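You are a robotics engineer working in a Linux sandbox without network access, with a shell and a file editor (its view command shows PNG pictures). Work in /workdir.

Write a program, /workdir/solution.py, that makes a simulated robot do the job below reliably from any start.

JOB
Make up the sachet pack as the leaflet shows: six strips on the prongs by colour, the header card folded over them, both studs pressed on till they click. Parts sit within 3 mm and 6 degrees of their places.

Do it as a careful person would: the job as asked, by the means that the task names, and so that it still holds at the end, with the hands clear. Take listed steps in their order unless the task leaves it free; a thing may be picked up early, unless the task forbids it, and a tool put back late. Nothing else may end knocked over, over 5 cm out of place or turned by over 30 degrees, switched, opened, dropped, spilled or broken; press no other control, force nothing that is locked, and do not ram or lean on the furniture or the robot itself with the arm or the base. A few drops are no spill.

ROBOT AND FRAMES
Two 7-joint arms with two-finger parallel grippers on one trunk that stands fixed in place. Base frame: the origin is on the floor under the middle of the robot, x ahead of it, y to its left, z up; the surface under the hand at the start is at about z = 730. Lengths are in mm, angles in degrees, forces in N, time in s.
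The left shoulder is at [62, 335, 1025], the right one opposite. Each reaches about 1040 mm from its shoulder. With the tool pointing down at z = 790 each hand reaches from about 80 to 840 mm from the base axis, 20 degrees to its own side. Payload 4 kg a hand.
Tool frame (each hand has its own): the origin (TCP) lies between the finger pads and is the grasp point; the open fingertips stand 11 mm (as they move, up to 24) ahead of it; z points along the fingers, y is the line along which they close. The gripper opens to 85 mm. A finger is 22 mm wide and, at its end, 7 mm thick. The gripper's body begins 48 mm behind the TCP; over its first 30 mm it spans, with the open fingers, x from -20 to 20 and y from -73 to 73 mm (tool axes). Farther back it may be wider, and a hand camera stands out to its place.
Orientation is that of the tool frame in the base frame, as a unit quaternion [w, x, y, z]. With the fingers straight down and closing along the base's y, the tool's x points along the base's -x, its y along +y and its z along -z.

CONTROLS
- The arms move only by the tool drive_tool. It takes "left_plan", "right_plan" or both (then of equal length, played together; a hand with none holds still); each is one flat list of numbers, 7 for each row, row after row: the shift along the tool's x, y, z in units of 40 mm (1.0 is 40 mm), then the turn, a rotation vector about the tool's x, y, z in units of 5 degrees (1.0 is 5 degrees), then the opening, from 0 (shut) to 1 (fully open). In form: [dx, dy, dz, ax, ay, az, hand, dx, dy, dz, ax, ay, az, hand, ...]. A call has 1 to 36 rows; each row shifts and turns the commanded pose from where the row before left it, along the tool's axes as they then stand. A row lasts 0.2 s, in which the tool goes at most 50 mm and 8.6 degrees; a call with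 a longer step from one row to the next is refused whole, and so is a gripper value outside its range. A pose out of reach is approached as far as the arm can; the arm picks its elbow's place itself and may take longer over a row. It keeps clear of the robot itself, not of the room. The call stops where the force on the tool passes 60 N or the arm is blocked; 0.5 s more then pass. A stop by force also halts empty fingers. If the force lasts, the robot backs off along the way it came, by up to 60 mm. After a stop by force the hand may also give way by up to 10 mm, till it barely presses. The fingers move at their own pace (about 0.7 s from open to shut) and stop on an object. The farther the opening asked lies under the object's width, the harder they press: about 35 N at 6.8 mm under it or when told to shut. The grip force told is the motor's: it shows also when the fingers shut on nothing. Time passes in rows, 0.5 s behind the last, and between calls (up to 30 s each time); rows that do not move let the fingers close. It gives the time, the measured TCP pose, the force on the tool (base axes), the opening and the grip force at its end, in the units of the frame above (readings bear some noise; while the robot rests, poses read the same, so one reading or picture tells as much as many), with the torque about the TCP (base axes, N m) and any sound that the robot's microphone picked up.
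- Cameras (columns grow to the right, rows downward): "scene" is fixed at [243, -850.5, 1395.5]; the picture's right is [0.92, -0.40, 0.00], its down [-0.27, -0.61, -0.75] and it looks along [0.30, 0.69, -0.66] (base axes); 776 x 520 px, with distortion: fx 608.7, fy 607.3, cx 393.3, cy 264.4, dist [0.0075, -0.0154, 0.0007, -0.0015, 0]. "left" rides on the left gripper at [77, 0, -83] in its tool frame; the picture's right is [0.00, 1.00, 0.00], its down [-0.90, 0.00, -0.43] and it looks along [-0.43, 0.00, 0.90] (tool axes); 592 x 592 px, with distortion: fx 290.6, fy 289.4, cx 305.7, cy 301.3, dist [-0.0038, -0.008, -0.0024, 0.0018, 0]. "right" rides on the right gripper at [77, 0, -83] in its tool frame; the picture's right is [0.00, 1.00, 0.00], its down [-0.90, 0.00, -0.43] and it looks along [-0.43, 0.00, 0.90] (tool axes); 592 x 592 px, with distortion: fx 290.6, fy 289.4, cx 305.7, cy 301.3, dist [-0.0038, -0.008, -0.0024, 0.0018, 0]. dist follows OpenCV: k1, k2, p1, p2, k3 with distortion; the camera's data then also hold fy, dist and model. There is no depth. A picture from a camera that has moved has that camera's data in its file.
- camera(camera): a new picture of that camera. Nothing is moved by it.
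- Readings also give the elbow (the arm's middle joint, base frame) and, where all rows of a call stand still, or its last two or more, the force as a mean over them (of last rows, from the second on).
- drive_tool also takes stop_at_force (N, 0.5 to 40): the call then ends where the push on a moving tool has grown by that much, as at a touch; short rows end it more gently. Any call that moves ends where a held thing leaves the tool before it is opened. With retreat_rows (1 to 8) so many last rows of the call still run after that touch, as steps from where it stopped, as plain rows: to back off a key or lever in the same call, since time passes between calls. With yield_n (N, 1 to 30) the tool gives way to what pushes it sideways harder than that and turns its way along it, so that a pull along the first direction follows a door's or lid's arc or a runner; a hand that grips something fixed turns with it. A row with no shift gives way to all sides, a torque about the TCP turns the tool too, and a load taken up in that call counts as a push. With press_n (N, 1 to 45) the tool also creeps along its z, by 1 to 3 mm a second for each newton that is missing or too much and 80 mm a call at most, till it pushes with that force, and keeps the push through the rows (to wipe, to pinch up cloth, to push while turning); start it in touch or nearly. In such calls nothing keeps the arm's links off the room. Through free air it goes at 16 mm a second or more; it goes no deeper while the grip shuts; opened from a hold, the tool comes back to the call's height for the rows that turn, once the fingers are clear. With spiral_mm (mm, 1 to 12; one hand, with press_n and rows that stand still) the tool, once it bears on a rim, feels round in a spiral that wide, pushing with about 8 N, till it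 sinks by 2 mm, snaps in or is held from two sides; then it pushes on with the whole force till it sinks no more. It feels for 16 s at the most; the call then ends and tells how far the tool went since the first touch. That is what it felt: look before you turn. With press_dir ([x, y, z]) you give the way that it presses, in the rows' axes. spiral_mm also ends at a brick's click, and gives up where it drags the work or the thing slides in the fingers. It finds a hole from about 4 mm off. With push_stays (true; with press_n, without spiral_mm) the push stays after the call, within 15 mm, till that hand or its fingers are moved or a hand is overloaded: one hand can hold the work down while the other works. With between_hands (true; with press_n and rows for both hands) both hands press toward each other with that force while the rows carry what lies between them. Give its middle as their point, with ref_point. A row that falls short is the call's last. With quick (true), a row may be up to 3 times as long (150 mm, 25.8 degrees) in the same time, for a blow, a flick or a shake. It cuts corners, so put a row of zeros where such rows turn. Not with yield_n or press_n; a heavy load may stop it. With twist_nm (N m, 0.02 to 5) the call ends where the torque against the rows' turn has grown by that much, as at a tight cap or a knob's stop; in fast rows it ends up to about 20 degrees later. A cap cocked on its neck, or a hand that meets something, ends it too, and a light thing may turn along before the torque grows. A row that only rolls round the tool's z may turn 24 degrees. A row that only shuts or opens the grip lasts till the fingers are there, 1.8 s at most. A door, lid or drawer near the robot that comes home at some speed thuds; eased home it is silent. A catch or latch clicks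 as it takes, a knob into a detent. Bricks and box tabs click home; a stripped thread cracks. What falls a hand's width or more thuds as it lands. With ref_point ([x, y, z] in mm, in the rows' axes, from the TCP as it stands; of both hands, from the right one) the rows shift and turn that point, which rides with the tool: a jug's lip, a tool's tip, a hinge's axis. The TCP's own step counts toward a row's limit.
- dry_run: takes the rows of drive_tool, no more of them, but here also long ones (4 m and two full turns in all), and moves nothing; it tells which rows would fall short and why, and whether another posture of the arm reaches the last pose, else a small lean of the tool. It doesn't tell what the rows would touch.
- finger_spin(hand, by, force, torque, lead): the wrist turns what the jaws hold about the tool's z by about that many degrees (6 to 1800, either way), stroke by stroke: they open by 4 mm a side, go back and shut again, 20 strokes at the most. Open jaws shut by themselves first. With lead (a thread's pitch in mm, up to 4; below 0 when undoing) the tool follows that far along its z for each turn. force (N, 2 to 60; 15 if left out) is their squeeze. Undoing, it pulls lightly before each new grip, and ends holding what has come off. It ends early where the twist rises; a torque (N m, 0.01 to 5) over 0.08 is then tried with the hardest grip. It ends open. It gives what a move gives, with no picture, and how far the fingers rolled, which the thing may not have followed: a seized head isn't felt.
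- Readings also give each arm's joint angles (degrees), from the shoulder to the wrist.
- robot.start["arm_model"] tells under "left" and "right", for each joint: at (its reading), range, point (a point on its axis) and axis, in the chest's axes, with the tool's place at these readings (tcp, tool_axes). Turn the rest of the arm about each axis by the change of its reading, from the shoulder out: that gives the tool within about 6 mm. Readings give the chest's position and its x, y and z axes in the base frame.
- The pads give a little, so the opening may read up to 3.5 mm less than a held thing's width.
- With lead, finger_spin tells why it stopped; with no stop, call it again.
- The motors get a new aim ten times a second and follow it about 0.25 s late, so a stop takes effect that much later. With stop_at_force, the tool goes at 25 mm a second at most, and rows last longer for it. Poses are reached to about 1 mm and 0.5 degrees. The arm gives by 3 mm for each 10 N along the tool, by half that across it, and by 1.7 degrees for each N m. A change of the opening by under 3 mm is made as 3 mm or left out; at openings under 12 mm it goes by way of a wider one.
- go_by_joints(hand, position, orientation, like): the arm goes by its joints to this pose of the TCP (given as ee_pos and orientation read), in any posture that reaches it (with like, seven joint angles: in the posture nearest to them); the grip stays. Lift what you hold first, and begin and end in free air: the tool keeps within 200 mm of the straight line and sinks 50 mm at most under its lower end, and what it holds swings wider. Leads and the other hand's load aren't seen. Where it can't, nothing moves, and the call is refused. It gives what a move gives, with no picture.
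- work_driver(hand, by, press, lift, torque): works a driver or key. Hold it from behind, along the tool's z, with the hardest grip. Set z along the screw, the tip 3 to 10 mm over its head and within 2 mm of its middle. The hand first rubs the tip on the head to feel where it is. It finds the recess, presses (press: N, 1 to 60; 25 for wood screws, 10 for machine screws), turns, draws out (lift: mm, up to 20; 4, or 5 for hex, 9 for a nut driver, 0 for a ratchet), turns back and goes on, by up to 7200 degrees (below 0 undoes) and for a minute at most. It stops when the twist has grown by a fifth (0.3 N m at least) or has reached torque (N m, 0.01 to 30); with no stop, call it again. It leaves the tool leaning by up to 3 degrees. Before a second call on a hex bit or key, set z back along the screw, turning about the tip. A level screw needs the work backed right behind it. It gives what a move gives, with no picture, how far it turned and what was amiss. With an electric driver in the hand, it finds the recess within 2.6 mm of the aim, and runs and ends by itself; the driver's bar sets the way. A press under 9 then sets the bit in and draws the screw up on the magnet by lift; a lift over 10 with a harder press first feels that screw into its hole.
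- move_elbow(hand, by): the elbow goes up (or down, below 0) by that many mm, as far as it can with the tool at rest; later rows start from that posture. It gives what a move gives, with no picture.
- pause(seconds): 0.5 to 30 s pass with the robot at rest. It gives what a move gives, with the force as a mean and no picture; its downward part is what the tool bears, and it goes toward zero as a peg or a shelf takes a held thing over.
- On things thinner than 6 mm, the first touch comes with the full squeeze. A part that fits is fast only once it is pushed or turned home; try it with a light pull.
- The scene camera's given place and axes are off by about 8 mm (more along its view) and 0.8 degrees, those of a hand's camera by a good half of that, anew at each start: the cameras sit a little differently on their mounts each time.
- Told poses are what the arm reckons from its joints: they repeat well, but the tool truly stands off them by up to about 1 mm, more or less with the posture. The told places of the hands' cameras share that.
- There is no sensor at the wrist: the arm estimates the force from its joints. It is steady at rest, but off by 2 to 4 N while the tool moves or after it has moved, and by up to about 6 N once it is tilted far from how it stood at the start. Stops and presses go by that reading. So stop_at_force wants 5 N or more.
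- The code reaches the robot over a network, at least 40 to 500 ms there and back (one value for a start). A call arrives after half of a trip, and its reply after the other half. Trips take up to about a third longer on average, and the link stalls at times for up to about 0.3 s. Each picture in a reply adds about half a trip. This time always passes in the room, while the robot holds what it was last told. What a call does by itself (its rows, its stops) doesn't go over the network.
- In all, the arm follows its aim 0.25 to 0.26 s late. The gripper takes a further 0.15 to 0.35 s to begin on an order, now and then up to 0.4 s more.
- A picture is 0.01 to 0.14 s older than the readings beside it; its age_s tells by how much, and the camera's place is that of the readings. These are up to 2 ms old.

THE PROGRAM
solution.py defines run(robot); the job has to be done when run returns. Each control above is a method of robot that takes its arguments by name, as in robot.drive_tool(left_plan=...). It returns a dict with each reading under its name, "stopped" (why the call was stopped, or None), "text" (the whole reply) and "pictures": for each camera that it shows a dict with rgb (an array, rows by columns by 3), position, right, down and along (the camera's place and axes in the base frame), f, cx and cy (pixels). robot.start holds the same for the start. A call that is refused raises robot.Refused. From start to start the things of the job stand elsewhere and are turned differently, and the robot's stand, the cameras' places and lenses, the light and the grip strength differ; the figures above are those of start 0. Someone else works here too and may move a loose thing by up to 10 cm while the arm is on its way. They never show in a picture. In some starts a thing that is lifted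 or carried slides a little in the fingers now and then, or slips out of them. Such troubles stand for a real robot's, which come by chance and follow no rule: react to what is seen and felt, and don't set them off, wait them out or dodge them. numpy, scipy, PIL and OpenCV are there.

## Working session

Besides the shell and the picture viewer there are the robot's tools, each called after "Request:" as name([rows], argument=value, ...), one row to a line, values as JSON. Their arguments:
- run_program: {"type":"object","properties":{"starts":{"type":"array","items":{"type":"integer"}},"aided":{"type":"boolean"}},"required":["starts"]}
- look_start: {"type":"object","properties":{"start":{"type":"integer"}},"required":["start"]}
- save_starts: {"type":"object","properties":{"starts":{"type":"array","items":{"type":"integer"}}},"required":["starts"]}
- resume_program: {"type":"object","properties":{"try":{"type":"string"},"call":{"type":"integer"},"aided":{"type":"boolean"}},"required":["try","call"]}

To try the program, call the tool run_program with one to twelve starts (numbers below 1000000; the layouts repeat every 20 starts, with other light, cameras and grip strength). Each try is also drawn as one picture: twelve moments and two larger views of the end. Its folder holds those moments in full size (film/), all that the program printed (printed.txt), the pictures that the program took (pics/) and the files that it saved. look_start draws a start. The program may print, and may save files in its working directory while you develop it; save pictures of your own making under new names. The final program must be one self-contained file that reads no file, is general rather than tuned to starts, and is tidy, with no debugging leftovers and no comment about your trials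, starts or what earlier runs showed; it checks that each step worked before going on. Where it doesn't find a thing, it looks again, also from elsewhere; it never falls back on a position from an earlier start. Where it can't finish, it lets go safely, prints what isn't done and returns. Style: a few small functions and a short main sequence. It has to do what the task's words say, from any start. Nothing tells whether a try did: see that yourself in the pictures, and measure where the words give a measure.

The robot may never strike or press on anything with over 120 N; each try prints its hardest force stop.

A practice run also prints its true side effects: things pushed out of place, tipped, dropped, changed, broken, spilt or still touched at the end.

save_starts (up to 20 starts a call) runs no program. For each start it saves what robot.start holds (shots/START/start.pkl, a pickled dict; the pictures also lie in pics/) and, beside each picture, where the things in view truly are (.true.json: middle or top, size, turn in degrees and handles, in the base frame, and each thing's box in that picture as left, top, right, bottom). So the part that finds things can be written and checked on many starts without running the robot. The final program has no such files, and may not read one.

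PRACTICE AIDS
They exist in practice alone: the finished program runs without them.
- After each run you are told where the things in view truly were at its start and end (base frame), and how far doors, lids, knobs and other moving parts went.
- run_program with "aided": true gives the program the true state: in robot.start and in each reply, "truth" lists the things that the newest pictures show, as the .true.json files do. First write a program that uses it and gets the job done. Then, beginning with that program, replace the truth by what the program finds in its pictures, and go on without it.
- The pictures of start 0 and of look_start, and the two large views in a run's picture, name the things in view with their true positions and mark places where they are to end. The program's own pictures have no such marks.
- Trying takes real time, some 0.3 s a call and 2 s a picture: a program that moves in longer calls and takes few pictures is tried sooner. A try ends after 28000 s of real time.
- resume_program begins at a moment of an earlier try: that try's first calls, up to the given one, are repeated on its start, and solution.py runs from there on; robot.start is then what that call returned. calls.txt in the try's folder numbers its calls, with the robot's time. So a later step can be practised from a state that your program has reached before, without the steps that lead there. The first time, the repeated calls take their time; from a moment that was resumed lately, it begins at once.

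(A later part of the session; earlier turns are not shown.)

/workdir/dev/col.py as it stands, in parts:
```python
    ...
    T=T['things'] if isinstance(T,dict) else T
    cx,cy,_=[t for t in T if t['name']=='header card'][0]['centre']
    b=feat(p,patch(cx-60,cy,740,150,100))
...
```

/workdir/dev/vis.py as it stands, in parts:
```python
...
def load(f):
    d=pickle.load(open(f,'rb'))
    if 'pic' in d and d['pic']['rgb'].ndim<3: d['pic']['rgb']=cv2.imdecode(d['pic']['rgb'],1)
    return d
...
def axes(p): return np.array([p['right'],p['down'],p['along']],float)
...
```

View /workdir/v/a.png

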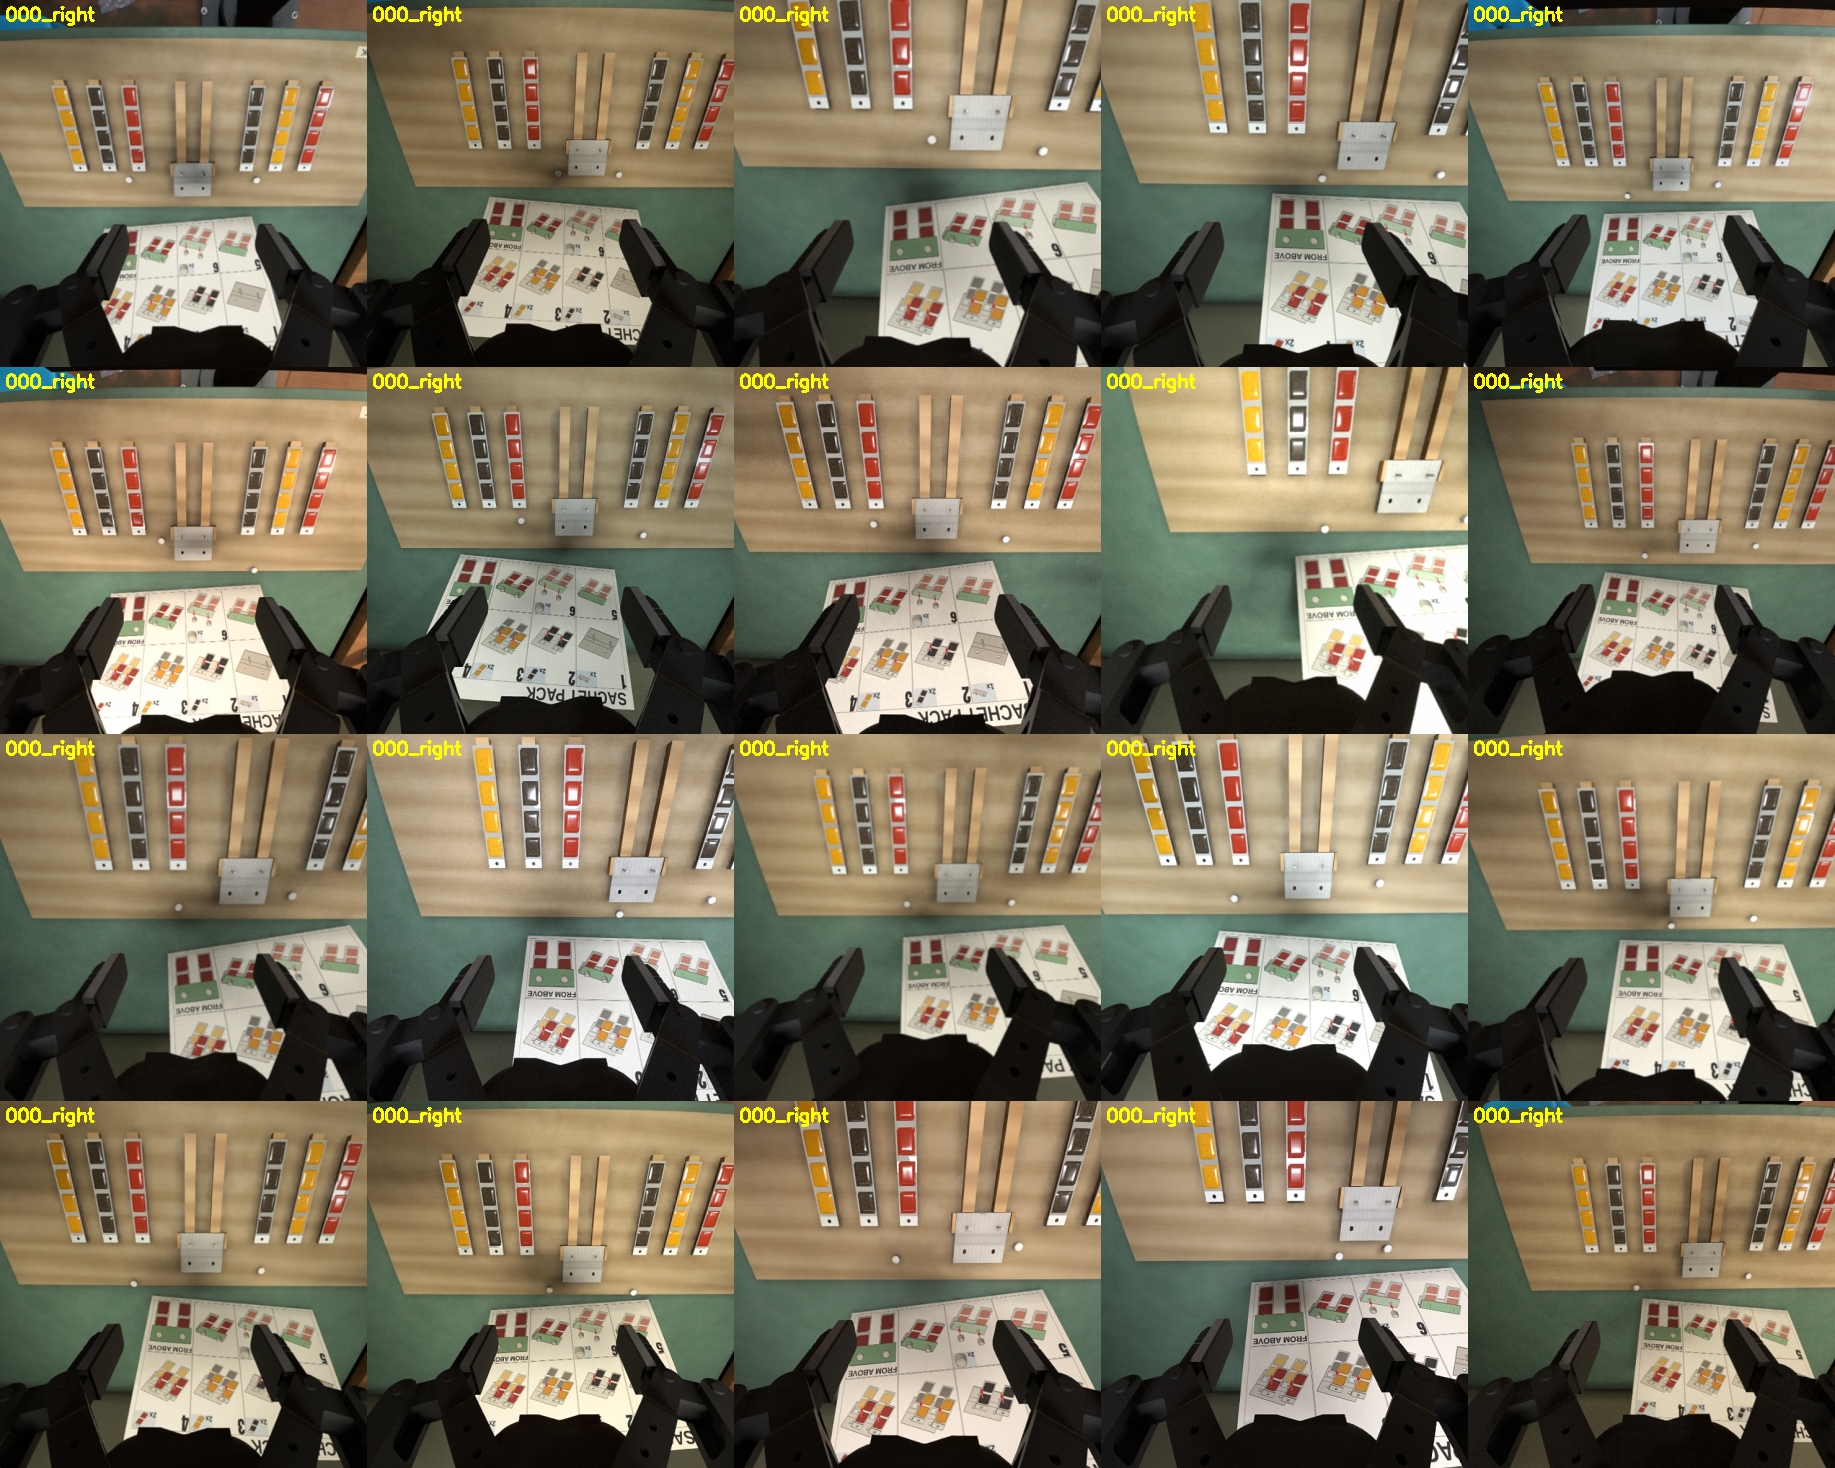

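```bash
cd /workdir && ls runs/012_start3 | grep -v pkl; ls runs/012_start3/pics | head -8; ls runs/012_start3/pics | wc -l; cat runs/012_start3/pics/$(ls runs/012_start3/pics | grep -v true | grep json | sed -n 5p); echo; python - <<'E'
import sys; sys.path.insert(0,'dev')
from vis import *
d=load('runs/012_start3/cal1.pkl'); print({k:v for k,v in d['pic'].items() if k!='rgb'}); print([k for k in d]); print(d['right_orientation'], d['right_ee_pos'])
E
head -5 runs/012_start3/calls.txt | cut -c1-200; du -sh runs; df -h /workdir | tail -1
```

```text
calls.txt
film
film.png
pics
printed.txt
solution.py
000_left.json
000_left.png
000_right.json
000_right.png
000_scene.json
000_scene.png
005_right.json
005_right.png
162
{"position": [418.2, -229.5, 1002.4], "right": [0.0007, 1.0, -0.0001], "down": [0.9022, -0.0006, 0.4314], "along": [0.4314, -0.0004, -0.9022], "f": 290.6, "cx": 305.7, "cy": 301.3, "fy": 289.4, "dist": [-0.0038, -0.008, -0.0024, 0.0018, 0], "model": "radial", "age_s": 0.052}
{'position': array([ 437.1, -279.1,  914.4]), 'right': array([-0.642 ,  0.7666, -0.0038]), 'down': array([0.6904, 0.5805, 0.4316]), 'along': array([ 0.3331,  0.2744, -0.902 ]), 'f': 290.6, 'cx': 305.7, 'cy': 301.3, 'fy': 289.4, 'dist': array([-0.0038, -0.008 , -0.0024,  0.0018,  0.    ]), 'model': 'radial', 'age_s': 0.032}
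['stopped', 'text', 'taken', 'truth', 'pic']
1 2.2 s drive_tool
2 3.8 s drive_tool
3 20.6 s go_by_joints
4 21.0 s camera
5 22.7 s drive_tool
549M	runs
/dev/vda        252G  2.0G   80G   3% /Traceback (most recent call last):
  File "<stdin>", line 3, in <module>
KeyError: 'right_orientation'
```

```bash
cd /workdir && cat > dev/see.py <<'E'
import cv2
import numpy as np
from scipy.ndimage import gaussian_filter1d
from scipy.optimize import least_squares
from scipy.spatial.transform import Rotation

# Mixes of log(red, green, blue), scaled so that a typical edge is a step of about 1.
GREY = np.array([-3.3, 0, 3.3])
BLUE = np.array([0, 0, 1.8])
GREEN = np.array([-2.5, 2.5, 0])


def turn(yaw=0.0, pitch=0.0, roll=0.0):
    return Rotation.from_euler('ZYX', [yaw, pitch, roll], degrees=True).as_matrix()


def at(pose, points):
    """Base-frame places of points given in the frame of a pose (x, y, z, yaw, pitch, roll)."""
    return pose[:3] + np.asarray(points, float) @ turn(*pose[3:]).T


def line(start, end, mix):
    """Edge points from start to end; the mix is higher on their left."""
    start, end = np.array(start, float), np.array(end, float)
    length = np.linalg.norm(end - start)
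    dx, dy = (end - start) / length
    return [[*p, 0, -dy, dx, 0, *mix] for p in np.linspace(start, end, int(length / 2) + 1)]


def ring(x, y, radius, mix, count=16):
    """Edge points on a circle; the mix is higher inside."""
    angles = np.arange(count) * 2 * np.pi / count
    return [[x + radius * c, y + radius * s, 0, -c, -s, 0, *mix] for c, s in zip(np.cos(angles), np.sin(angles))]


class View:
    """A picture of a hand's camera; mount corrects the camera's told place (mm) and axes (degrees)."""

    def __init__(self, picture, mount):
        self.picture, self.mount = picture, mount
        self.rgb = cv2.GaussianBlur(picture['rgb'].astype(np.float32), (0, 0), 0.6)
        self.axes = np.array([picture[name] for name in ('right', 'down', 'along')], float)

    def pixels(self, points, mount=None):
        mount = self.mount if mount is None else mount
        picture = self.picture
        local = ((points - picture['position']) @ self.axes.T - mount[:3]) @ turn(*mount[3:])
        x, y = np.clip(np.moveaxis(local[..., :2] / np.maximum(local[..., 2:], 1), -1, 0), -1.5, 1.5)
        k1, k2, p1, p2, k3 = picture['dist']
        r2 = x * x + y * y
        gain = 1 + r2 * (k1 + r2 * (k2 + r2 * k3))
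        u = x * gain + 2 * p1 * x * y + p2 * (r2 + 2 * x * x)
        v = y * gain + 2 * p2 * x * y + p1 * (r2 + 2 * y * y)
        return np.stack([picture['f'] * u + picture['cx'], picture['fy'] * v + picture['cy']], -1)

    def colours(self, points):
        """Log colours seen at a 2-D array of points."""
        where = self.pixels(points).astype(np.float32)
        return np.log(cv2.remap(self.rgb, where, None, cv2.INTER_LINEAR, borderMode=cv2.BORDER_REPLICATE) + 8)


def edges(view, shape, pose, reach):
    """The shape's points that show an edge within reach, the edges' pixels and their directions."""
    points, rises = at(pose, shape[:, :3]), shape[:, 3:6] @ turn(*pose[3:]).T
    steps = np.arange(-reach - 1, reach + 1.01, 0.05)
    profile = (view.colours(points[:, None] + steps[:, None] * rises[:, None]) * shape[:, None, 6:]).sum(2)
    slope = gaussian_filter1d(profile, 7, axis=1, order=1)[:, 20:-20] / 0.05
    best = slope.argmax(1)
    seen = (slope.max(1) > 0.12) & (best > 0) & (best < slope.shape[1] - 1)
    found = points + steps[best + 20, None] * rises
    along = view.pixels(found + np.cross(rises, turn(*pose[3:])[:, 2])) - view.pixels(found)
    across = along[:, ::-1] * [1, -1] / np.linalg.norm(along, axis=1, keepdims=True)
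    return shape[seen, :3], view.pixels(found)[seen], across[seen]


def misfit(view, seen, pose, mount=None):
    points, pixels, across = seen
    return ((view.pixels(at(pose, points), mount) - pixels) * across).sum(1)


def fit(view, shape, pose, play, reaches=(3, 1.5, 0.8)):
    """Lays the shape on its edges; play is how far each part of the pose may be off. Gives pose and share matched."""
    guess, play, change = np.array(pose, float), np.array(play, float), np.zeros(6)
    for reach in reaches:
        seen = edges(view, shape, guess + change * play, reach)
        change = least_squares(lambda c: np.r_[misfit(view, seen, guess + c * play), 0.5 * c], change,
                               loss='cauchy', f_scale=0.5 * reach, diff_step=None).x
    pose = guess + change * play
    return pose, (abs(misfit(view, seen, pose)) < 1).sum() / len(shape)
E
cat > dev/dbg.py <<'E'
from see import *
from vis import load
np.set_printoptions(precision=2,suppress=True,linewidth=200)
def top(view,pose,x0,x1,y0,y1,s=10,shape=None,mix=None,grid=0,gain=1):
    xs=np.arange(x0,x1,1/s); ys=np.arange(y0,y1,1/s)
    X=np.stack([*np.meshgrid(xs,ys,indexing='ij'),np.zeros((len(xs),len(ys)))],-1)
    c=view.colours(at(pose,X))
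    if mix is None: im=np.clip((np.exp(c)-8)*gain,0,255).astype(np.uint8)[:,:,::-1].copy()
    else:
        v=c@mix; im=cv2.cvtColor(np.clip((v-np.median(v))*70+128,0,255).astype(np.uint8),cv2.COLOR_GRAY2BGR)
    if grid:
        for x in range(int(np.ceil(x0/grid))*grid,int(x1),grid):
            r=int((x-x0)*s); im[r,::4]=(255,255,0); cv2.putText(im,str(x),(0,r),0,0.4,(255,255,0),1)
        for y in range(int(np.ceil(y0/grid))*grid,int(y1),grid):
            k=int((y-y0)*s); im[::4,k]=(255,255,0); cv2.putText(im,str(y),(k,12),0,0.4,(255,255,0),1)
    if shape is not None:
        for p in shape: cv2.circle(im,(int(round((p[1]-y0)*s)),int(round((p[0]-x0)*s))),1,(255,0,255),-1)
    return im
def sheet(name,ims,cols,labels=None):
    H=max(i.shape[0] for i in ims); W=max(i.shape[1] for i in ims)
    ims=[np.pad(i,((0,H-i.shape[0]+2),(0,W-i.shape[1]+2),(0,0))) for i in ims]
    if labels:
        for i,l in zip(ims,labels): cv2.putText(i,str(l),(3,H-6),0,0.5,(0,255,255),1)
    while len(ims)%cols: ims.append(np.zeros_like(ims[0]))
    cv2.imwrite(name,np.vstack([np.hstack(ims[i:i+cols]) for i in range(0,len(ims),cols)]))
def truth(d,name):
    return [t for t in d['truth'] if t['name']==name]
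E
cat > dev/t1.py <<'E'
from dbg import *
CARD=np.array(line((68,-43),(68,43),GREY)+line((22,-45),(66,-45),GREY)+line((66,45),(22,45),GREY))
ims=[]
for s in (3,9,12,4):
    D=[load(f'runs/012_start{s}/cal{i}.pkl') for i in range(7)]
    cx,cy,_=truth(D[0],'header card')[0]['centre']
    V=[View(d['pic'],np.zeros(6)) for d in D]
    F=[fit(v,CARD,[cx,cy,755,0,0,0],[5,5,3,3,1,1],(8,3,1.5,.8)) for v in V]
    for p,q in F: print('  ',p-[cx,cy,755,0,0,0],round(q,2))
    S=[edges(v,CARD,p,0.8) for v,(p,q) in zip(V,F)]
    for pz in (0.01,5):
        def res(x):
            pose=np.r_[cx+x[6],cy+x[7],755+x[8]*pz,x[9],0,0]
            return np.concatenate([misfit(v,e,pose,x[:6]) for v,e in zip(V,S)]+[x[:3]/5,x[3:6]/0.6,x[8:9]])
        r=least_squares(res,np.zeros(10),loss='soft_l1',f_scale=.5)
        print(s,'mount',r.x[:6],'card',r.x[6:]*[1,1,pz,1],'rms',r.fun.std().round(2))
        if pz<1: m=r.x[:6]
    np.save(f'v/mount{s}.npy',m)
    for v in V: v.mount=m
    for v in V: print('    ',fit(v,CARD,[cx,cy,755,0,0,0],[5,5,0,3,0,0])[0]-[cx,cy,755,0,0,0])
    pose=fit(V[4],CARD,[cx,cy,755,0,0,0],[5,5,0,3,0,0])[0]
    ims+= [top(V[4],pose,-25,75,-55,55,4,CARD),top(V[4],pose,-25,75,-55,55,4,None,GREY)]
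sheet('v/a.png',ims,4)
E
python dev/t1.py
```

```text
   [-6.01  1.38 12.14 -0.64 -0.18 -0.7 ] 1.0
   [-4.48 -1.31  9.77 -0.68 -1.36 -0.46] 1.0
   [-3.8   5.79 10.83 -0.69  0.01  0.09] 1.0
   [ 2.9   6.81 10.32 -0.8   0.07 -0.05] 1.0
   [-5.49  2.26 10.63 -0.57 -0.03 -0.18] 1.0
   [-5.44  3.74 11.04 -0.88 -0.11 -0.74] 1.0
   [ 0.75  2.95  0.15 -0.77  0.03 -0.39] 0.74
3 mount [-2.91  0.03 11.71 -0.56  0.81 -0.13] card [0.59 1.59 0.   0.1 ] rms 0.4
3 mount [-2.91  0.12 11.51 -0.56  0.81 -0.13] card [0.59 1.59 0.21 0.1 ] rms 0.4
     [0.62 1.25 0.   0.34 0.   0.  ]
     [0.57 1.39 0.   0.22 0.   0.  ]
     [ 0.52  1.68  0.   -0.03  0.    0.  ]
     [0.57 1.59 0.   0.1  0.   0.  ]
     [0.21 1.7  0.   0.08 0.   0.  ]
     [0.75 1.94 0.   0.03 0.   0.  ]
     [0.68 1.15 0.   0.11 0.   0.  ]
   [ 3.56 -3.33 -3.11 -0.38 -0.17 -0.12] 1.0
   [ 3.71 -0.32 -6.89 -0.43 -2.02  0.16] 1.0
   [ 1.16 -4.37 -5.52 -0.44 -0.68 -0.19] 1.0
   [-3.08 -2.73 -4.53 -0.43 -0.23  0.01] 1.0
   [ 3.84 -3.03 -5.36 -0.25 -0.24  0.02] 1.0
   [ 3.47 -1.79 -6.1  -0.6  -0.4  -0.38] 1.0
   [ 4.08 -2.77 -6.06 -0.48 -0.74  0.06] 1.0
9 mount [ 1.17  1.33 -6.7  -0.47  0.31  0.61] card [ 0.42 -0.9  -0.    0.11] rms 0.35
9 mount [ 1.13 -2.38  1.07 -0.49  0.33  0.62] card [ 0.39 -0.9  -8.6   0.13] rms 0.35
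     [ 0.38 -1.33  0.    0.22  0.    0.  ]
     [ 0.18 -1.18  0.    0.27  0.    0.  ]
     [ 0.42 -0.71  0.   -0.02  0.    0.  ]
     [ 0.34 -0.82  0.    0.06  0.    0.  ]
     [ 0.52 -1.05  0.    0.27  0.    0.  ]
     [ 0.62 -0.5   0.    0.08  0.    0.  ]
     [ 0.46 -1.    0.    0.05  0.    0.  ]
   [-0.78  1.79 -2.34  0.52 -0.54  1.31] 0.99
   [-1.61  0.83 -4.92  0.27 -0.87  0.69] 1.0
   [-0.42  1.46 -4.14  0.41 -0.69  0.7 ] 1.0
   [ 0.7   0.9  -3.68  0.15 -0.43  0.03] 1.0
   [-0.93  1.66 -4.67  0.27 -0.16  0.63] 1.0
   [ 0.26  2.47 -5.61  0.01 -0.4   0.24] 1.0
   [-1.36  0.16 -4.7  -0.05 -1.55 -0.12] 1.0
12 mount [ 1.15  4.5  -5.06  0.27 -0.69  0.65] card [ 0.07  0.77 -0.   -0.36] rms 0.67
12 mount [  1.02 -10.04  25.45   0.21  -0.63   0.61] card [  0.1    0.85 -33.61  -0.29] rms 0.69
     [-0.06  0.2   0.   -0.45  0.    0.  ]
     [ 0.09  0.4   0.   -0.2   0.    0.  ]
     [ 0.02  0.91  0.   -0.54  0.    0.  ]
     [ 0.04  0.89  0.   -0.46  0.    0.  ]
     [-0.44  0.98  0.   -0.39  0.    0.  ]
     [ 0.28  1.92  0.   -0.43  0.    0.  ]
     [ 0.2   0.28  0.   -0.29  0.    0.  ]
   [-7.87  1.27  6.46  0.03 -0.58  1.25] 1.0
   [-5.73 -3.24  4.15 -0.02 -0.86  0.28] 1.0
   [-6.09  5.12  4.5   0.   -0.56  0.41] 1.0
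   [ 1.21  7.06  4.4   0.08 -0.66 -0.4 ] 1.0
   [-7.1   0.43  4.92  0.18  0.07  0.67] 1.0
   [-6.43  1.22  4.19 -0.1  -0.16  0.18] 1.0
   [-6.96  0.38  5.56 -0.01 -0.46  0.1 ] 1.0
4 mount [ 1.69  3.37  6.7  -0.23 -0.43 -0.08] card [-0.46  1.11 -0.    0.08] rms 0.36
4 mount [ 1.59 -5.54 24.94 -0.27 -0.4  -0.11] card [ -0.55   1.13 -20.15   0.12] rms 0.42
     [-0.33  1.17  0.   -0.37  0.    0.  ]
     [-0.66  1.05  0.    0.06  0.    0.  ]
     [-0.83  1.37  0.    0.03  0.    0.  ]
     [-0.46  1.03  0.    0.12  0.    0.  ]
     [-0.62  0.95  0.    0.1   0.    0.  ]
     [-0.17  1.41  0.    0.01  0.    0.  ]
     [-0.29  0.9   0.    0.17  0.    0.  ]
```

View /workdir/v/a.png

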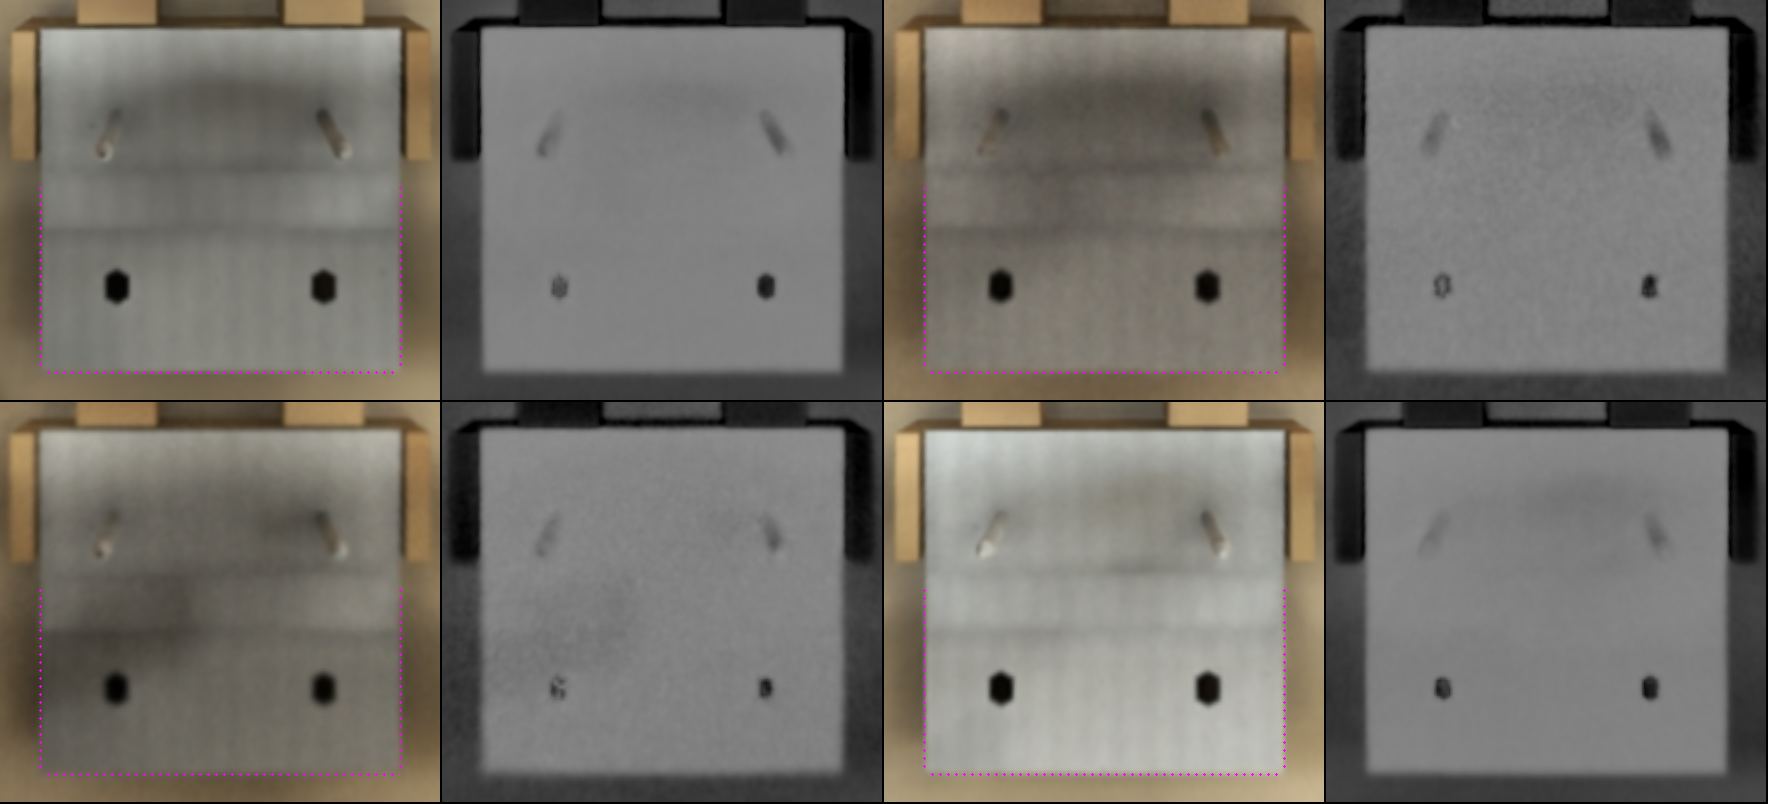

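```bash
cd /workdir && cat > dev/t2.py <<'E'
from dbg import *
CARD=np.array(line((68,-43),(68,43),GREY)+line((18,-45),(66,-45),GREY)+line((66,45),(18,45),GREY)+line((-18,43),(-18,-43),GREY)+ring(46.5,26,3.5,-BLUE)+ring(46.5,-26,3.5,-BLUE))
for s in (3,9,12,4):
    D=[load(f'runs/012_start{s}/cal{i}.pkl') for i in range(7)]
    cx,cy,_=truth(D[0],'header card')[0]['centre']
    m=np.load(f'v/mount{s}.npy')
    V=[View(d['pic'],m) for d in D]
    print(s,[d['pic']['age_s'] for d in D], D[0]['pic']['f'],D[0]['pic']['dist'])
    for v in V:
        p,q=fit(v,CARD,[cx,cy,755,0,0,0],[5,5,0,3,0,0])
        o=[]
        for a,b in [((68,-43),(68,43)),((-18,43),(-18,-43)),((18,-45),(66,-45)),((66,45),(18,45))]:
            sh=np.array(line(a,b,GREY)); pp,_=fit(v,sh,p,np.r_[abs(sh[0,3:5])*5,0,0,0,0]); o.append(round(float((pp-p)[:2].sum()),2))
        for y in (-26,26):
            pp,_=fit(v,np.array(ring(46.5,y,3.5,-BLUE)),p,[5,5,0,0,0,0],(2,1.5,1.5)); o.append((pp-p)[:2])
        print('  ',(p-[cx,cy,755,0,0,0])[[0,1,3]],*o)
E
python dev/t2.py; sed -n 1,22p runs/012_start12/calls.txt | tr '\n' ';'; grep '^cal' runs/012_start12/printed.txt | cut -c1-100
```

```text
3 [0.052, 0.032, 0.039, 0.028, 0.045, 0.033, 0.03] 290.6 [-0.   -0.01 -0.    0.    0.  ]
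   [-0.07  1.32  0.14] 0.69 -0.17 -0.4 0.35 [ 0.36 -1.17] [ 0.32 -1.18]
   [0.15 1.42 0.17] 0.42 -0.14 -0.04 0.19 [0.35 0.71] [0.3  0.02]
   [0.15 1.62 0.05] 0.37 -0.1 -0.14 0.07 [ 0.5  -0.82] [ 0.34 -0.56]
   [0.5  1.62 0.07] 0.07 -0.52 -0.19 0.06 [0.09 0.12] [ 0.1  -0.17]
   [-0.04  1.69  0.09] 0.23 -0.13 -0.09 0.1 [ 0.38 -0.59] [0.34 0.18]
   [0.49 1.85 0.16] 0.25 -0.11 -0.14 0.14 [ 0.25 -0.62] [ 0.23 -0.14]
   [0.33 1.13 0.11] 0.35 -0.11 -0.2 0.24 [0.26 0.1 ] [0.33 0.08]
9 [0.024, 0.033, 0.042, 0.041, 0.04, 0.04, 0.049] 290.6 [-0.   -0.01 -0.    0.    0.  ]
   [-0.19 -1.19  0.05] 0.57 -0.37 -0.39 0.46 [ 0.11 -1.07] [0.17 0.48]
   [-0.05 -1.14  0.21] 0.22 -0.14 0.0 0.03 [0.31 1.09] [ 0.28 -0.05]
   [ 0.12 -0.72 -0.  ] 0.3 -0.1 -0.11 0.06 [ 0.54 -0.99] [0.22 0.56]
   [ 0.25 -0.78  0.02] 0.1 -0.44 -0.35 0.09 [ 0.05 -1.09] [ 0.12 -0.22]
   [ 0.24 -0.9   0.08] 0.27 -0.11 -0.08 0.08 [ 0.31 -0.96] [0.18 0.81]
   [ 0.4  -0.5   0.09] 0.21 -0.12 -0.14 0.12 [ 0.4  -0.86] [ 0.26 -0.12]
   [ 0.15 -1.09  0.14] 0.33 -0.12 -0.21 0.16 [0.38 0.07] [ 0.35 -0.16]
12 [0.043, 0.034, 0.035, 0.023, 0.039, 0.048, 0.042] 290.6 [-0.   -0.01 -0.    0.    0.  ]
   [-1.38  0.14 -0.48] 1.32 0.0 -0.1 1.11 [ 0.8  -0.85] [ 1.02 -0.8 ]
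   [-0.74  0.42 -0.25] 0.83 -0.08 -0.16 0.54 [ 0.69 -0.66] [0.59 1.17]
   [-0.66  0.78 -0.34] 0.69 -0.07 -0.41 0.22 [ 0.38 -1.76] [0.55 1.12]
   [-0.    0.93 -0.51] 0.05 -1.02 -0.59 0.08 [-0.16 -1.54] [-0.11 -0.22]
   [-0.96  0.91 -0.27] 0.52 -0.16 -0.23 0.18 [0.63 1.31] [0.77 1.35]
   [-0.56  1.83 -0.28] 0.85 -0.05 -0.6 0.12 [0.37 1.39] [ 0.5  -0.28]
   [-0.41 -0.22 -0.33] 0.6 -0.1 -0.12 0.65 [0.47 0.46] [0.44 0.28]
4 [0.036, 0.024, 0.037, 0.027, 0.028, 0.038, 0.025] 290.6 [-0.   -0.01 -0.    0.    0.  ]
   [-1.21  1.12  0.2 ] 0.96 -0.07 -0.66 0.23 [0.46 1.63] [ 0.61 -1.14]
   [-1.04  1.01  0.1 ] 0.39 -0.12 -0.04 0.25 [0.24 1.08] [0.27 0.02]
   [-1.05  1.37  0.03] 0.22 -0.08 -0.13 0.06 [ 0.42 -0.85] [0.2  0.69]
   [-0.54  1.06  0.1 ] 0.08 -0.49 -0.29 0.08 [ 0.04 -0.85] [ 0.18 -0.2 ]
   [-0.9   0.97  0.07] 0.28 -0.16 -0.12 0.12 [ 0.42 -0.64] [ 0.28 -0.58]
   [-0.56  1.38  0.05] 0.39 -0.08 -0.15 0.12 [ 0.35 -0.75] [ 0.2 -0.1]
   [-0.75  0.94  0.1 ] 0.46 -0.09 -0.18 0.19 [0.39 0.17] [0.33 0.02]
1 2.6 s drive_tool;2 4.2 s drive_tool;3 21.1 s go_by_joints;4 21.1 s camera;5 22.8 s drive_tool;6 22.8 s camera;7 24.7 s drive_tool;8 24.7 s camera;9 27.6 s drive_tool;10 27.6 s camera;11 30.2 s drive_tool;12 30.3 s camera;13 33.9 s drive_tool;14 34.0 s camera;15 35.0 s drive_tool;16 35.1 s camera;17 36.3 s drive_tool;18 36.4 s camera;19 38.2 s drive_tool;20 38.3 s camera;21 40.5 s drive_tool;22 40.5 s camera;cal t 22.8 p [ 495.3 -330.1  919.8] ypr [0.  0.2 0. ] f [-1.   0.8  0.3] tq [-0.13, -0.16, -0.11] op
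cal t 24.7 p [ 497.1 -330.   829.7] ypr [40.2 -0.3  0.2] f [-0.6 -0.9  1.6] tq [0.15, -0.17, -0.06] 
cal t 27.6 p [ 496.4 -329.5  829.8] ypr [-40.1  -0.2  -0.3] f [-0.1  1.4  0.1] tq [-0.06, -0.06, -0.
cal t 30.2 p [ 495.1 -330.9  830.1] ypr [-110.1    0.4    0. ] f [-1.6  0.7 -0.8] tq [-0.05, -0.29, 
cal t 33.9 p [ 496.4 -329.6  829.9] ypr [ 0.3 -0.1 -0.1] f [0.  0.2 0.8] tq [0.01, -0.07, -0.13] op 
cal t 35.0 p [ 546.1 -280.7  829.8] ypr [-0.3  0.3 -0.3] f [-0.7  0.2  1.1] tq [-0.08, -0.2, -0.25] 
cal t 36.3 p [ 545.7 -379.   829.7] ypr [-0.1  0.   0.3] f [-0.5  1.5  0.8] tq [-0.1, -0.06, -0.23] 
```

```bash
cd /workdir && python - <<'E'
import re
s=open('dev/see.py').read()
s=s.replace('''        """Log colours seen at a 2-D array of points."""
        where = self.pixels(points).astype(np.float32)
        return np.log(cv2.remap(self.rgb, where, None, cv2.INTER_LINEAR, borderMode=cv2.BORDER_REPLICATE) + 8)''','''        """Colours seen at a 2-D array of points."""
        where = self.pixels(points).astype(np.float32)
        return cv2.remap(self.rgb, where, None, cv2.INTER_LINEAR, borderMode=cv2.BORDER_REPLICATE)''')
s=s.replace("cv2.GaussianBlur(picture['rgb'].astype(np.float32), (0, 0), 0.6)","cv2.GaussianBlur((picture['rgb'].astype(np.float32)/128)**GAMMA*128, (0, 0), 0.6) + 8")
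s=s.replace("def turn(","import os; GAMMA=float(os.environ.get('GAMMA',1))\ndef turn(")
s=s.replace('''    profile = (view.colours(points[:, None] + steps[:, None] * rises[:, None]) * shape[:, None, 6:]).sum(2)
''','''    colours = view.colours(points[:, None] + steps[:, None] * rises[:, None])
    profile = (colours * shape[:, None, 6:]).sum(2) / colours.mean((1, 2))[:, None]
''')
open('dev/see.py','w').write(s)
s=open('dev/dbg.py').read()
s=s.replace("(np.exp(c)-8)*gain","(c-8)*gain").replace("v=c@mix;","v=c@mix/c.mean(2);")
open('dev/dbg.py','w').write(s)
E
cat > dev/t2.py <<'E'
from dbg import *
CARD=np.array(line((68,-43),(68,43),GREY)+line((18,-45),(66,-45),GREY)+line((66,45),(18,45),GREY)+line((-18,43),(-18,-43),GREY))
for s in (3,9,12,4):
    D=[load(f'runs/012_start{s}/cal{i}.pkl') for i in range(7)]
    cx,cy,_=truth(D[0],'header card')[0]['centre']
    m=np.load(f'v/mount{s}.npy')
    V=[View(d['pic'],m) for d in D]
    O=[];S=[]
    for v in V:
        p,q=fit(v,CARD,[cx,cy,755,0,0,0],[5,5,0,3,0,0]); S.append(edges(v,CARD,p,1.2))
        o=[]
        for a,b in [((68,-43),(68,43)),((-18,43),(-18,-43)),((18,-45),(66,-45)),((66,45),(18,45))]:
            sh=np.array(line(a,b,GREY)); pp,_=fit(v,sh,p,np.r_[abs(sh[0,3:5])*5,0,0,0,0]); o.append(round(float((pp-p)[:2].sum()),2))
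        O.append([o[0]-o[1],o[3]-o[2]])
    def res(x):
        pose=np.r_[cx+x[6],cy+x[7],755,x[8],0,0]
        return np.concatenate([misfit(v,e,pose,x[:6]) for v,e in zip(V,S)]+[x[:3]/5,x[3:6]/0.6])
    r=least_squares(res,np.r_[m,0,0,0],loss='soft_l1',f_scale=.5)
    print(s,'mount',r.x[:6],'card',r.x[6:],'rms',r.fun.std().round(2),'size err',np.mean(O,0))
    for v in V: v.mount=r.x[:6]
    print((np.array([fit(v,CARD,[cx,cy,755,0,0,0],[5,5,0,3,0,0])[0] for v in V])-[cx,cy,755,0,0,0])[:,[0,1,3]].T)
    np.save(f'v/mount{s}.npy',r.x[:6])
E
GAMMA=2.2 python dev/t2.py; GAMMA=1 python dev/t2.py
```

```text
3 mount [-1.29 -0.23 11.89 -0.7   0.38 -0.34] card [-0.11  1.85  0.15] rms 0.99 size err [ 0.51 -0.24]
[[-0.45 -0.04 -0.17 -0.2  -0.15  0.27 -0.02]
 [ 1.85  1.57  2.45  1.79  1.82  2.37  0.81]
 [ 0.48  0.16  0.1   0.2  -0.43  0.45  0.04]]
9 mount [ 3.53  1.45 -6.35 -0.63 -0.34  0.34] card [ 0.21 -0.79 -0.03] rms 1.14 size err [0.47 0.52]
[[-0.14 -0.55  0.05  1.18  0.41  0.36  0.32]
 [-0.68 -1.23 -0.14 -0.75 -1.73  0.26 -1.81]
 [ 0.35  0.19  0.05 -0.23 -0.04  0.09 -0.04]]
12 mount [-2.06  5.07 -4.09  0.45  0.16  0.43] card [ 0.01  0.82 -0.34] rms 1.32 size err [1.21 1.69]
[[-0.6  -0.31 -0.89  0.32 -0.    0.34  0.65]
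 [ 0.45  1.28  0.87  1.89 -0.24  2.76  0.27]
 [-0.44 -0.16 -0.19 -1.32  0.24 -0.08 -1.06]]
4 mount [ 1.33  2.78  6.51 -0.34 -0.21 -0.29] card [-1.28  1.24  0.18] rms 0.95 size err [-0.2  -1.22]
[[-1.64 -1.6  -1.24 -1.17 -1.08 -1.08 -1.05]
 [ 1.01  1.77  0.47  1.36  1.05  2.13  1.37]
 [ 0.17 -0.3   0.52  0.45 -0.05  0.34 -0.07]]
3 mount [-3.1   0.11 11.79 -0.46  0.86 -0.11] card [0.2  1.6  0.02] rms 0.56 size err [ 0.36 -0.04]
[[ 0.14  0.29  0.24  0.3  -0.01  0.49  0.54]
 [ 1.56  1.52  1.6   1.61  1.72  2.08  1.18]
 [-0.01  0.11 -0.09  0.   -0.04 -0.02  0.09]]
9 mount [ 0.81  0.92 -6.44 -0.38  0.41  0.48] card [ 0.06 -0.84  0.04] rms 0.56 size err [0.72 0.18]
[[-0.12 -0.11  0.11  0.06  0.2   0.26  0.26]
 [-1.22 -1.1  -0.63 -0.71 -0.83 -0.16 -1.06]
 [ 0.32  0.19 -0.09 -0.03 -0.07 -0.01 -0.03]]
12 mount [ 0.3   3.92 -4.32  0.3  -0.45  0.49] card [-0.57  0.75 -0.26] rms 0.79 size err [0.82 0.31]
[[-1.03 -0.52 -0.57 -0.52 -0.95 -0.23 -0.16]
 [ 0.71  0.54  0.83  0.75  0.76  1.95 -0.23]
 [-0.24 -0.14 -0.4  -0.3  -0.25 -0.39 -0.29]]
4 mount [ 1.52  3.31  6.69 -0.16 -0.4  -0.09] card [-0.88  1.14  0.02] rms 0.5 size err [0.38 0.08]
[[-0.97 -0.91 -1.06 -0.77 -0.9  -0.5  -0.57]
 [ 1.09  1.12  1.28  1.07  0.94  1.41  0.99]
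 [ 0.02  0.03  0.01  0.03  0.04  0.02  0.06]]
```

```bash
cd /workdir && cat > dev/t3.py <<'E'
from dbg import *
CARD=np.array(line((68,-43),(68,43),GREY)+line((18,-45),(66,-45),GREY)+line((66,45),(18,45),GREY)+line((-18,43),(-18,-43),GREY))
def blob(v,p,x,y,r=7):
    g=np.arange(-r,r+.01,.1); X=np.stack([*np.meshgrid(x+g,y+g,indexing='ij'),np.zeros((len(g),len(g)))],-1)
    c=v.colours(at(p,X)).mean(2); w=np.clip((np.median(c)*0.8-c),0,None)
    return (X*w[...,None]).sum((0,1))/w.sum()
for s in (3,9,12,4):
    D=[load(f'runs/012_start{s}/cal{i}.pkl') for i in range(7)]
    cx,cy,_=truth(D[0],'header card')[0]['centre']
    m=np.load(f'v/mount{s}.npy')
    V=[View(d['pic'],m) for d in D]
    P=[fit(v,CARD,[cx,cy,755,0,0,0],[5,5,0,3,0,0])[0] for v in V]
    H=np.array([[at(p,blob(v,p,46.5,y)) for y in (-26,26)] for v,p in zip(V,P)])
    print(s,'dist',np.linalg.norm(H[:,0]-H[:,1],axis=1)); print((H.mean(1)-[cx,cy,755]).T[:2])
    U=np.array([v.pixels(h) for v,h in zip(V,H)])
    for free in (0,1):
        def res(x):
            pose=np.r_[cx+x[6],cy+x[7],755,x[8],0,0]
            h=at(pose,[[46.5,-26,0],[46.5,26,0]])
            return np.concatenate([((v.pixels(h,x[:6])-296)*(1+x[9]*free*.02)+296-u).ravel()/.3 for v,u in zip(V,U)]+[x[:3]/5,x[3:6]/0.6,x[9:]])
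        r=least_squares(res,np.r_[m,0,0,0,0])
        print('   mount',r.x[:6],'card',r.x[6:9],'f%',(r.x[9]*2).round(2),'rms px',(r.fun[:28].std()*.3).round(2))
    print('   ',(r.fun[:28]*.3).reshape(7,2,2).mean(1).T)
E
python dev/t3.py
```

```text
3 dist [51.8  51.66 51.63 51.4  51.68 51.51 51.7 ]
[[46.85 46.96 46.98 46.95 46.78 47.3  47.41]
 [ 1.55  1.65  1.59  1.46  1.67  1.84  1.43]]
   mount [-3.14 -0.68 10.77 -0.49  0.85 -0.35] card [0.57 1.54 0.05] f% 0.0 rms px 0.14
   mount [-3.16 -0.64  9.64 -0.49  0.86 -0.35] card [0.57 1.54 0.05] f% 0.69 rms px 0.14
    [[ 0.13  0.02 -0.02 -0.02 -0.09  0.15 -0.13]
 [-0.07 -0.08  0.01  0.    0.23  0.01 -0.09]]
9 dist [51.54 51.54 51.58 51.52 51.65 51.46 51.75]
[[46.73 46.59 46.86 46.69 47.03 47.19 47.27]
 [-0.93 -0.93 -0.82 -0.96 -0.95 -0.47 -0.97]]
   mount [ 0.75  0.08 -7.64 -0.46  0.42  0.25] card [ 0.43 -0.96  0.14] f% 0.0 rms px 0.17
   mount [ 0.75 -0.   -5.4  -0.46  0.4   0.25] card [ 0.43 -0.97  0.15] f% -1.24 rms px 0.17
    [[ 0.13 -0.05 -0.12  0.12  0.17 -0.07 -0.13]
 [ 0.01  0.27 -0.    0.03 -0.29 -0.06  0.05]]
12 dist [51.67 51.48 51.54 51.28 51.76 51.3  51.6 ]
[[46.32 46.18 46.23 46.11 45.94 46.55 46.72]
 [ 0.79  0.43  0.46  0.32  0.52  1.47 -0.26]]
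   mount [ 0.78  3.8  -6.76  0.15 -0.61  0.44] card [-0.07  0.56 -0.15] f% 0.0 rms px 0.23
   mount [ 0.78  3.88 -8.24  0.15 -0.59  0.44] card [-0.07  0.56 -0.16] f% 0.83 rms px 0.22
    [[ 0.02  0.19 -0.11  0.01 -0.03 -0.34  0.27]
 [ 0.07 -0.19 -0.11 -0.08  0.13  0.06  0.14]]
4 dist [51.73 51.77 51.61 51.49 51.68 51.49 51.82]
[[45.85 45.8  45.64 45.87 45.87 46.22 46.22]
 [ 1.2   1.19  1.36  1.07  1.    1.28  1.12]]
   mount [ 1.59  2.71  5.87 -0.18 -0.42 -0.29] card [-0.52  1.1   0.07] f% 0.0 rms px 0.2
   mount [ 1.58  2.67  6.5  -0.18 -0.43 -0.29] card [-0.52  1.1   0.07] f% -0.38 rms px 0.2
    [[ 0.01 -0.09 -0.03 -0.07  0.27  0.19 -0.25]
 [-0.12  0.02  0.41 -0.07 -0.04 -0.12 -0.08]]
```

```bash
cd /workdir && cat > dev/t3.py <<'E'
from dbg import *
CARD=np.array(line((68,-43),(68,43),GREY)+line((18,-45),(66,-45),GREY)+line((66,45),(18,45),GREY)+line((-18,43),(-18,-43),GREY))
def blob(v,p,x,y,r=7):
    g=np.arange(-r,r+.01,.1); X=np.stack([*np.meshgrid(x+g,y+g,indexing='ij'),np.zeros((len(g),len(g)))],-1)
    c=v.colours(at(p,X)).mean(2); w=np.clip((np.median(c)*0.8-c),0,None)
    return (X*w[...,None]).sum((0,1))/w.sum()
ims=[];lab=[]
for s in (3,9,12,4):
    D=[load(f'runs/012_start{s}/cal{i}.pkl') for i in range(7)]
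    cx,cy,_=truth(D[0],'header card')[0]['centre']
    m=np.load(f'v/mount{s}.npy')
    V=[View(d['pic'],m) for d in D]
    P=[fit(v,CARD,[cx,cy,755,0,0,0],[5,5,0,3,0,0])[0] for v in V]
    U=np.array([v.pixels(np.array([at(p,blob(v,p,46.5,y)) for y in (-26,26)])) for v,p in zip(V,P)])
    def res(x):
        pose=np.r_[cx+x[6],cy+x[7],755,x[8],0,0]
        h=at(pose,[[46.9,-26,0],[46.9,26,0]])
        return np.concatenate([(v.pixels(h,x[:6])-u).ravel()/.3 for v,u in zip(V,U)]+[x[:3]/5,x[3:6]/0.6])
    r=least_squares(res,np.r_[m,0,0,0]); m=r.x[:6]; np.save(f'v/mount{s}.npy',m); np.save(f'v/card{s}.npy',np.r_[cx+r.x[6],cy+r.x[7],755,r.x[8],0,0])
    if s in (3,4):
      for k,sy in ((0,125),(2,193),(5,-125)):
        v=View(load(f'runs/012_start{s}/near{k}.pkl')['pic'],m)
        ims.append(top(v,np.r_[cx+r.x[6]-6,cy+r.x[7]+sy,756,0,0,0],-95,14,-20,20,7.5,grid=10,gain=1.4)); lab.append((s,k))
sheet('v/a.png',ims,6,lab)
E
python dev/t3.py
```

```text
(no output)
```

View /workdir/v/a.png

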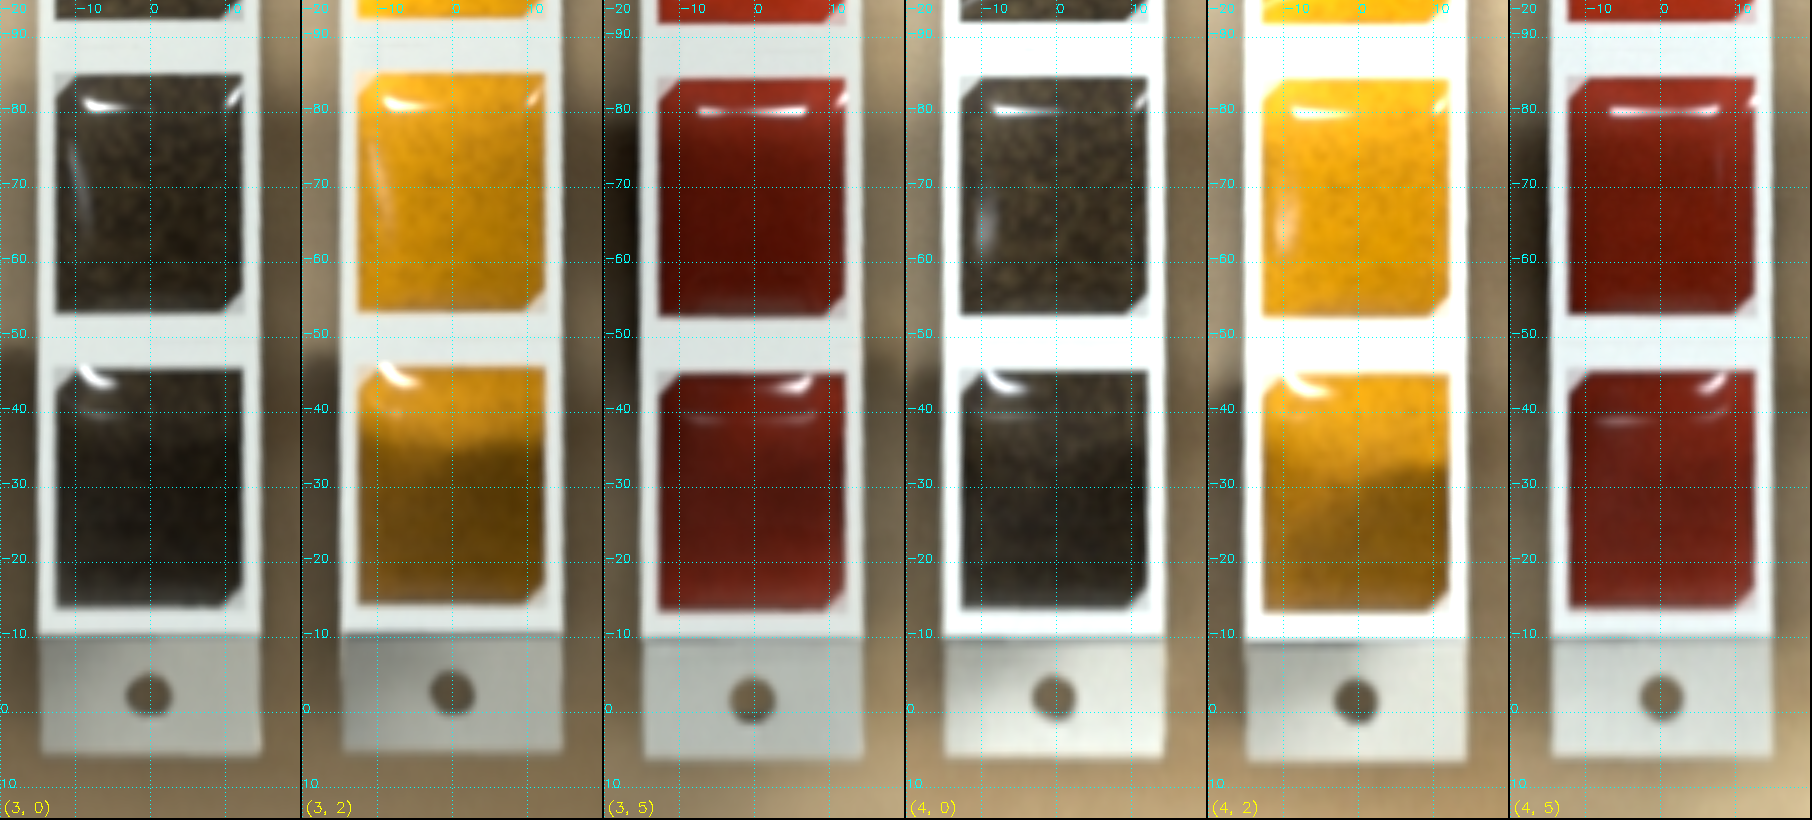

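```bash
cd /workdir && cat > dev/t4.py <<'E'
from dbg import *
ims=[];lab=[]
for s in (3,9,12,4):
    m=np.load(f'v/mount{s}.npy'); c=np.load(f'v/card{s}.npy'); c[2]=769.5
    for n in ('folded','end'):
        d=load(f'runs/012_start{s}/{n}.pkl'); v=View(d['pic'],m)
        ims.append(top(v,c,-32,32,-55,55,5.5,grid=10 if n=='folded' else 0,gain=1.3)); lab.append((s,n,[t['now'] for t in d['truth'] if t['name'].startswith('header card ')]))
    v=View(load(f'runs/012_start{s}/folded.pkl')['pic'],m)
    ims.append(top(v,c,-32,32,-55,55,5.5,mix=GREY)); lab.append('')
sheet('v/a.png',ims,3,lab)
E
python dev/t4.py
```

```text
(no output)
```

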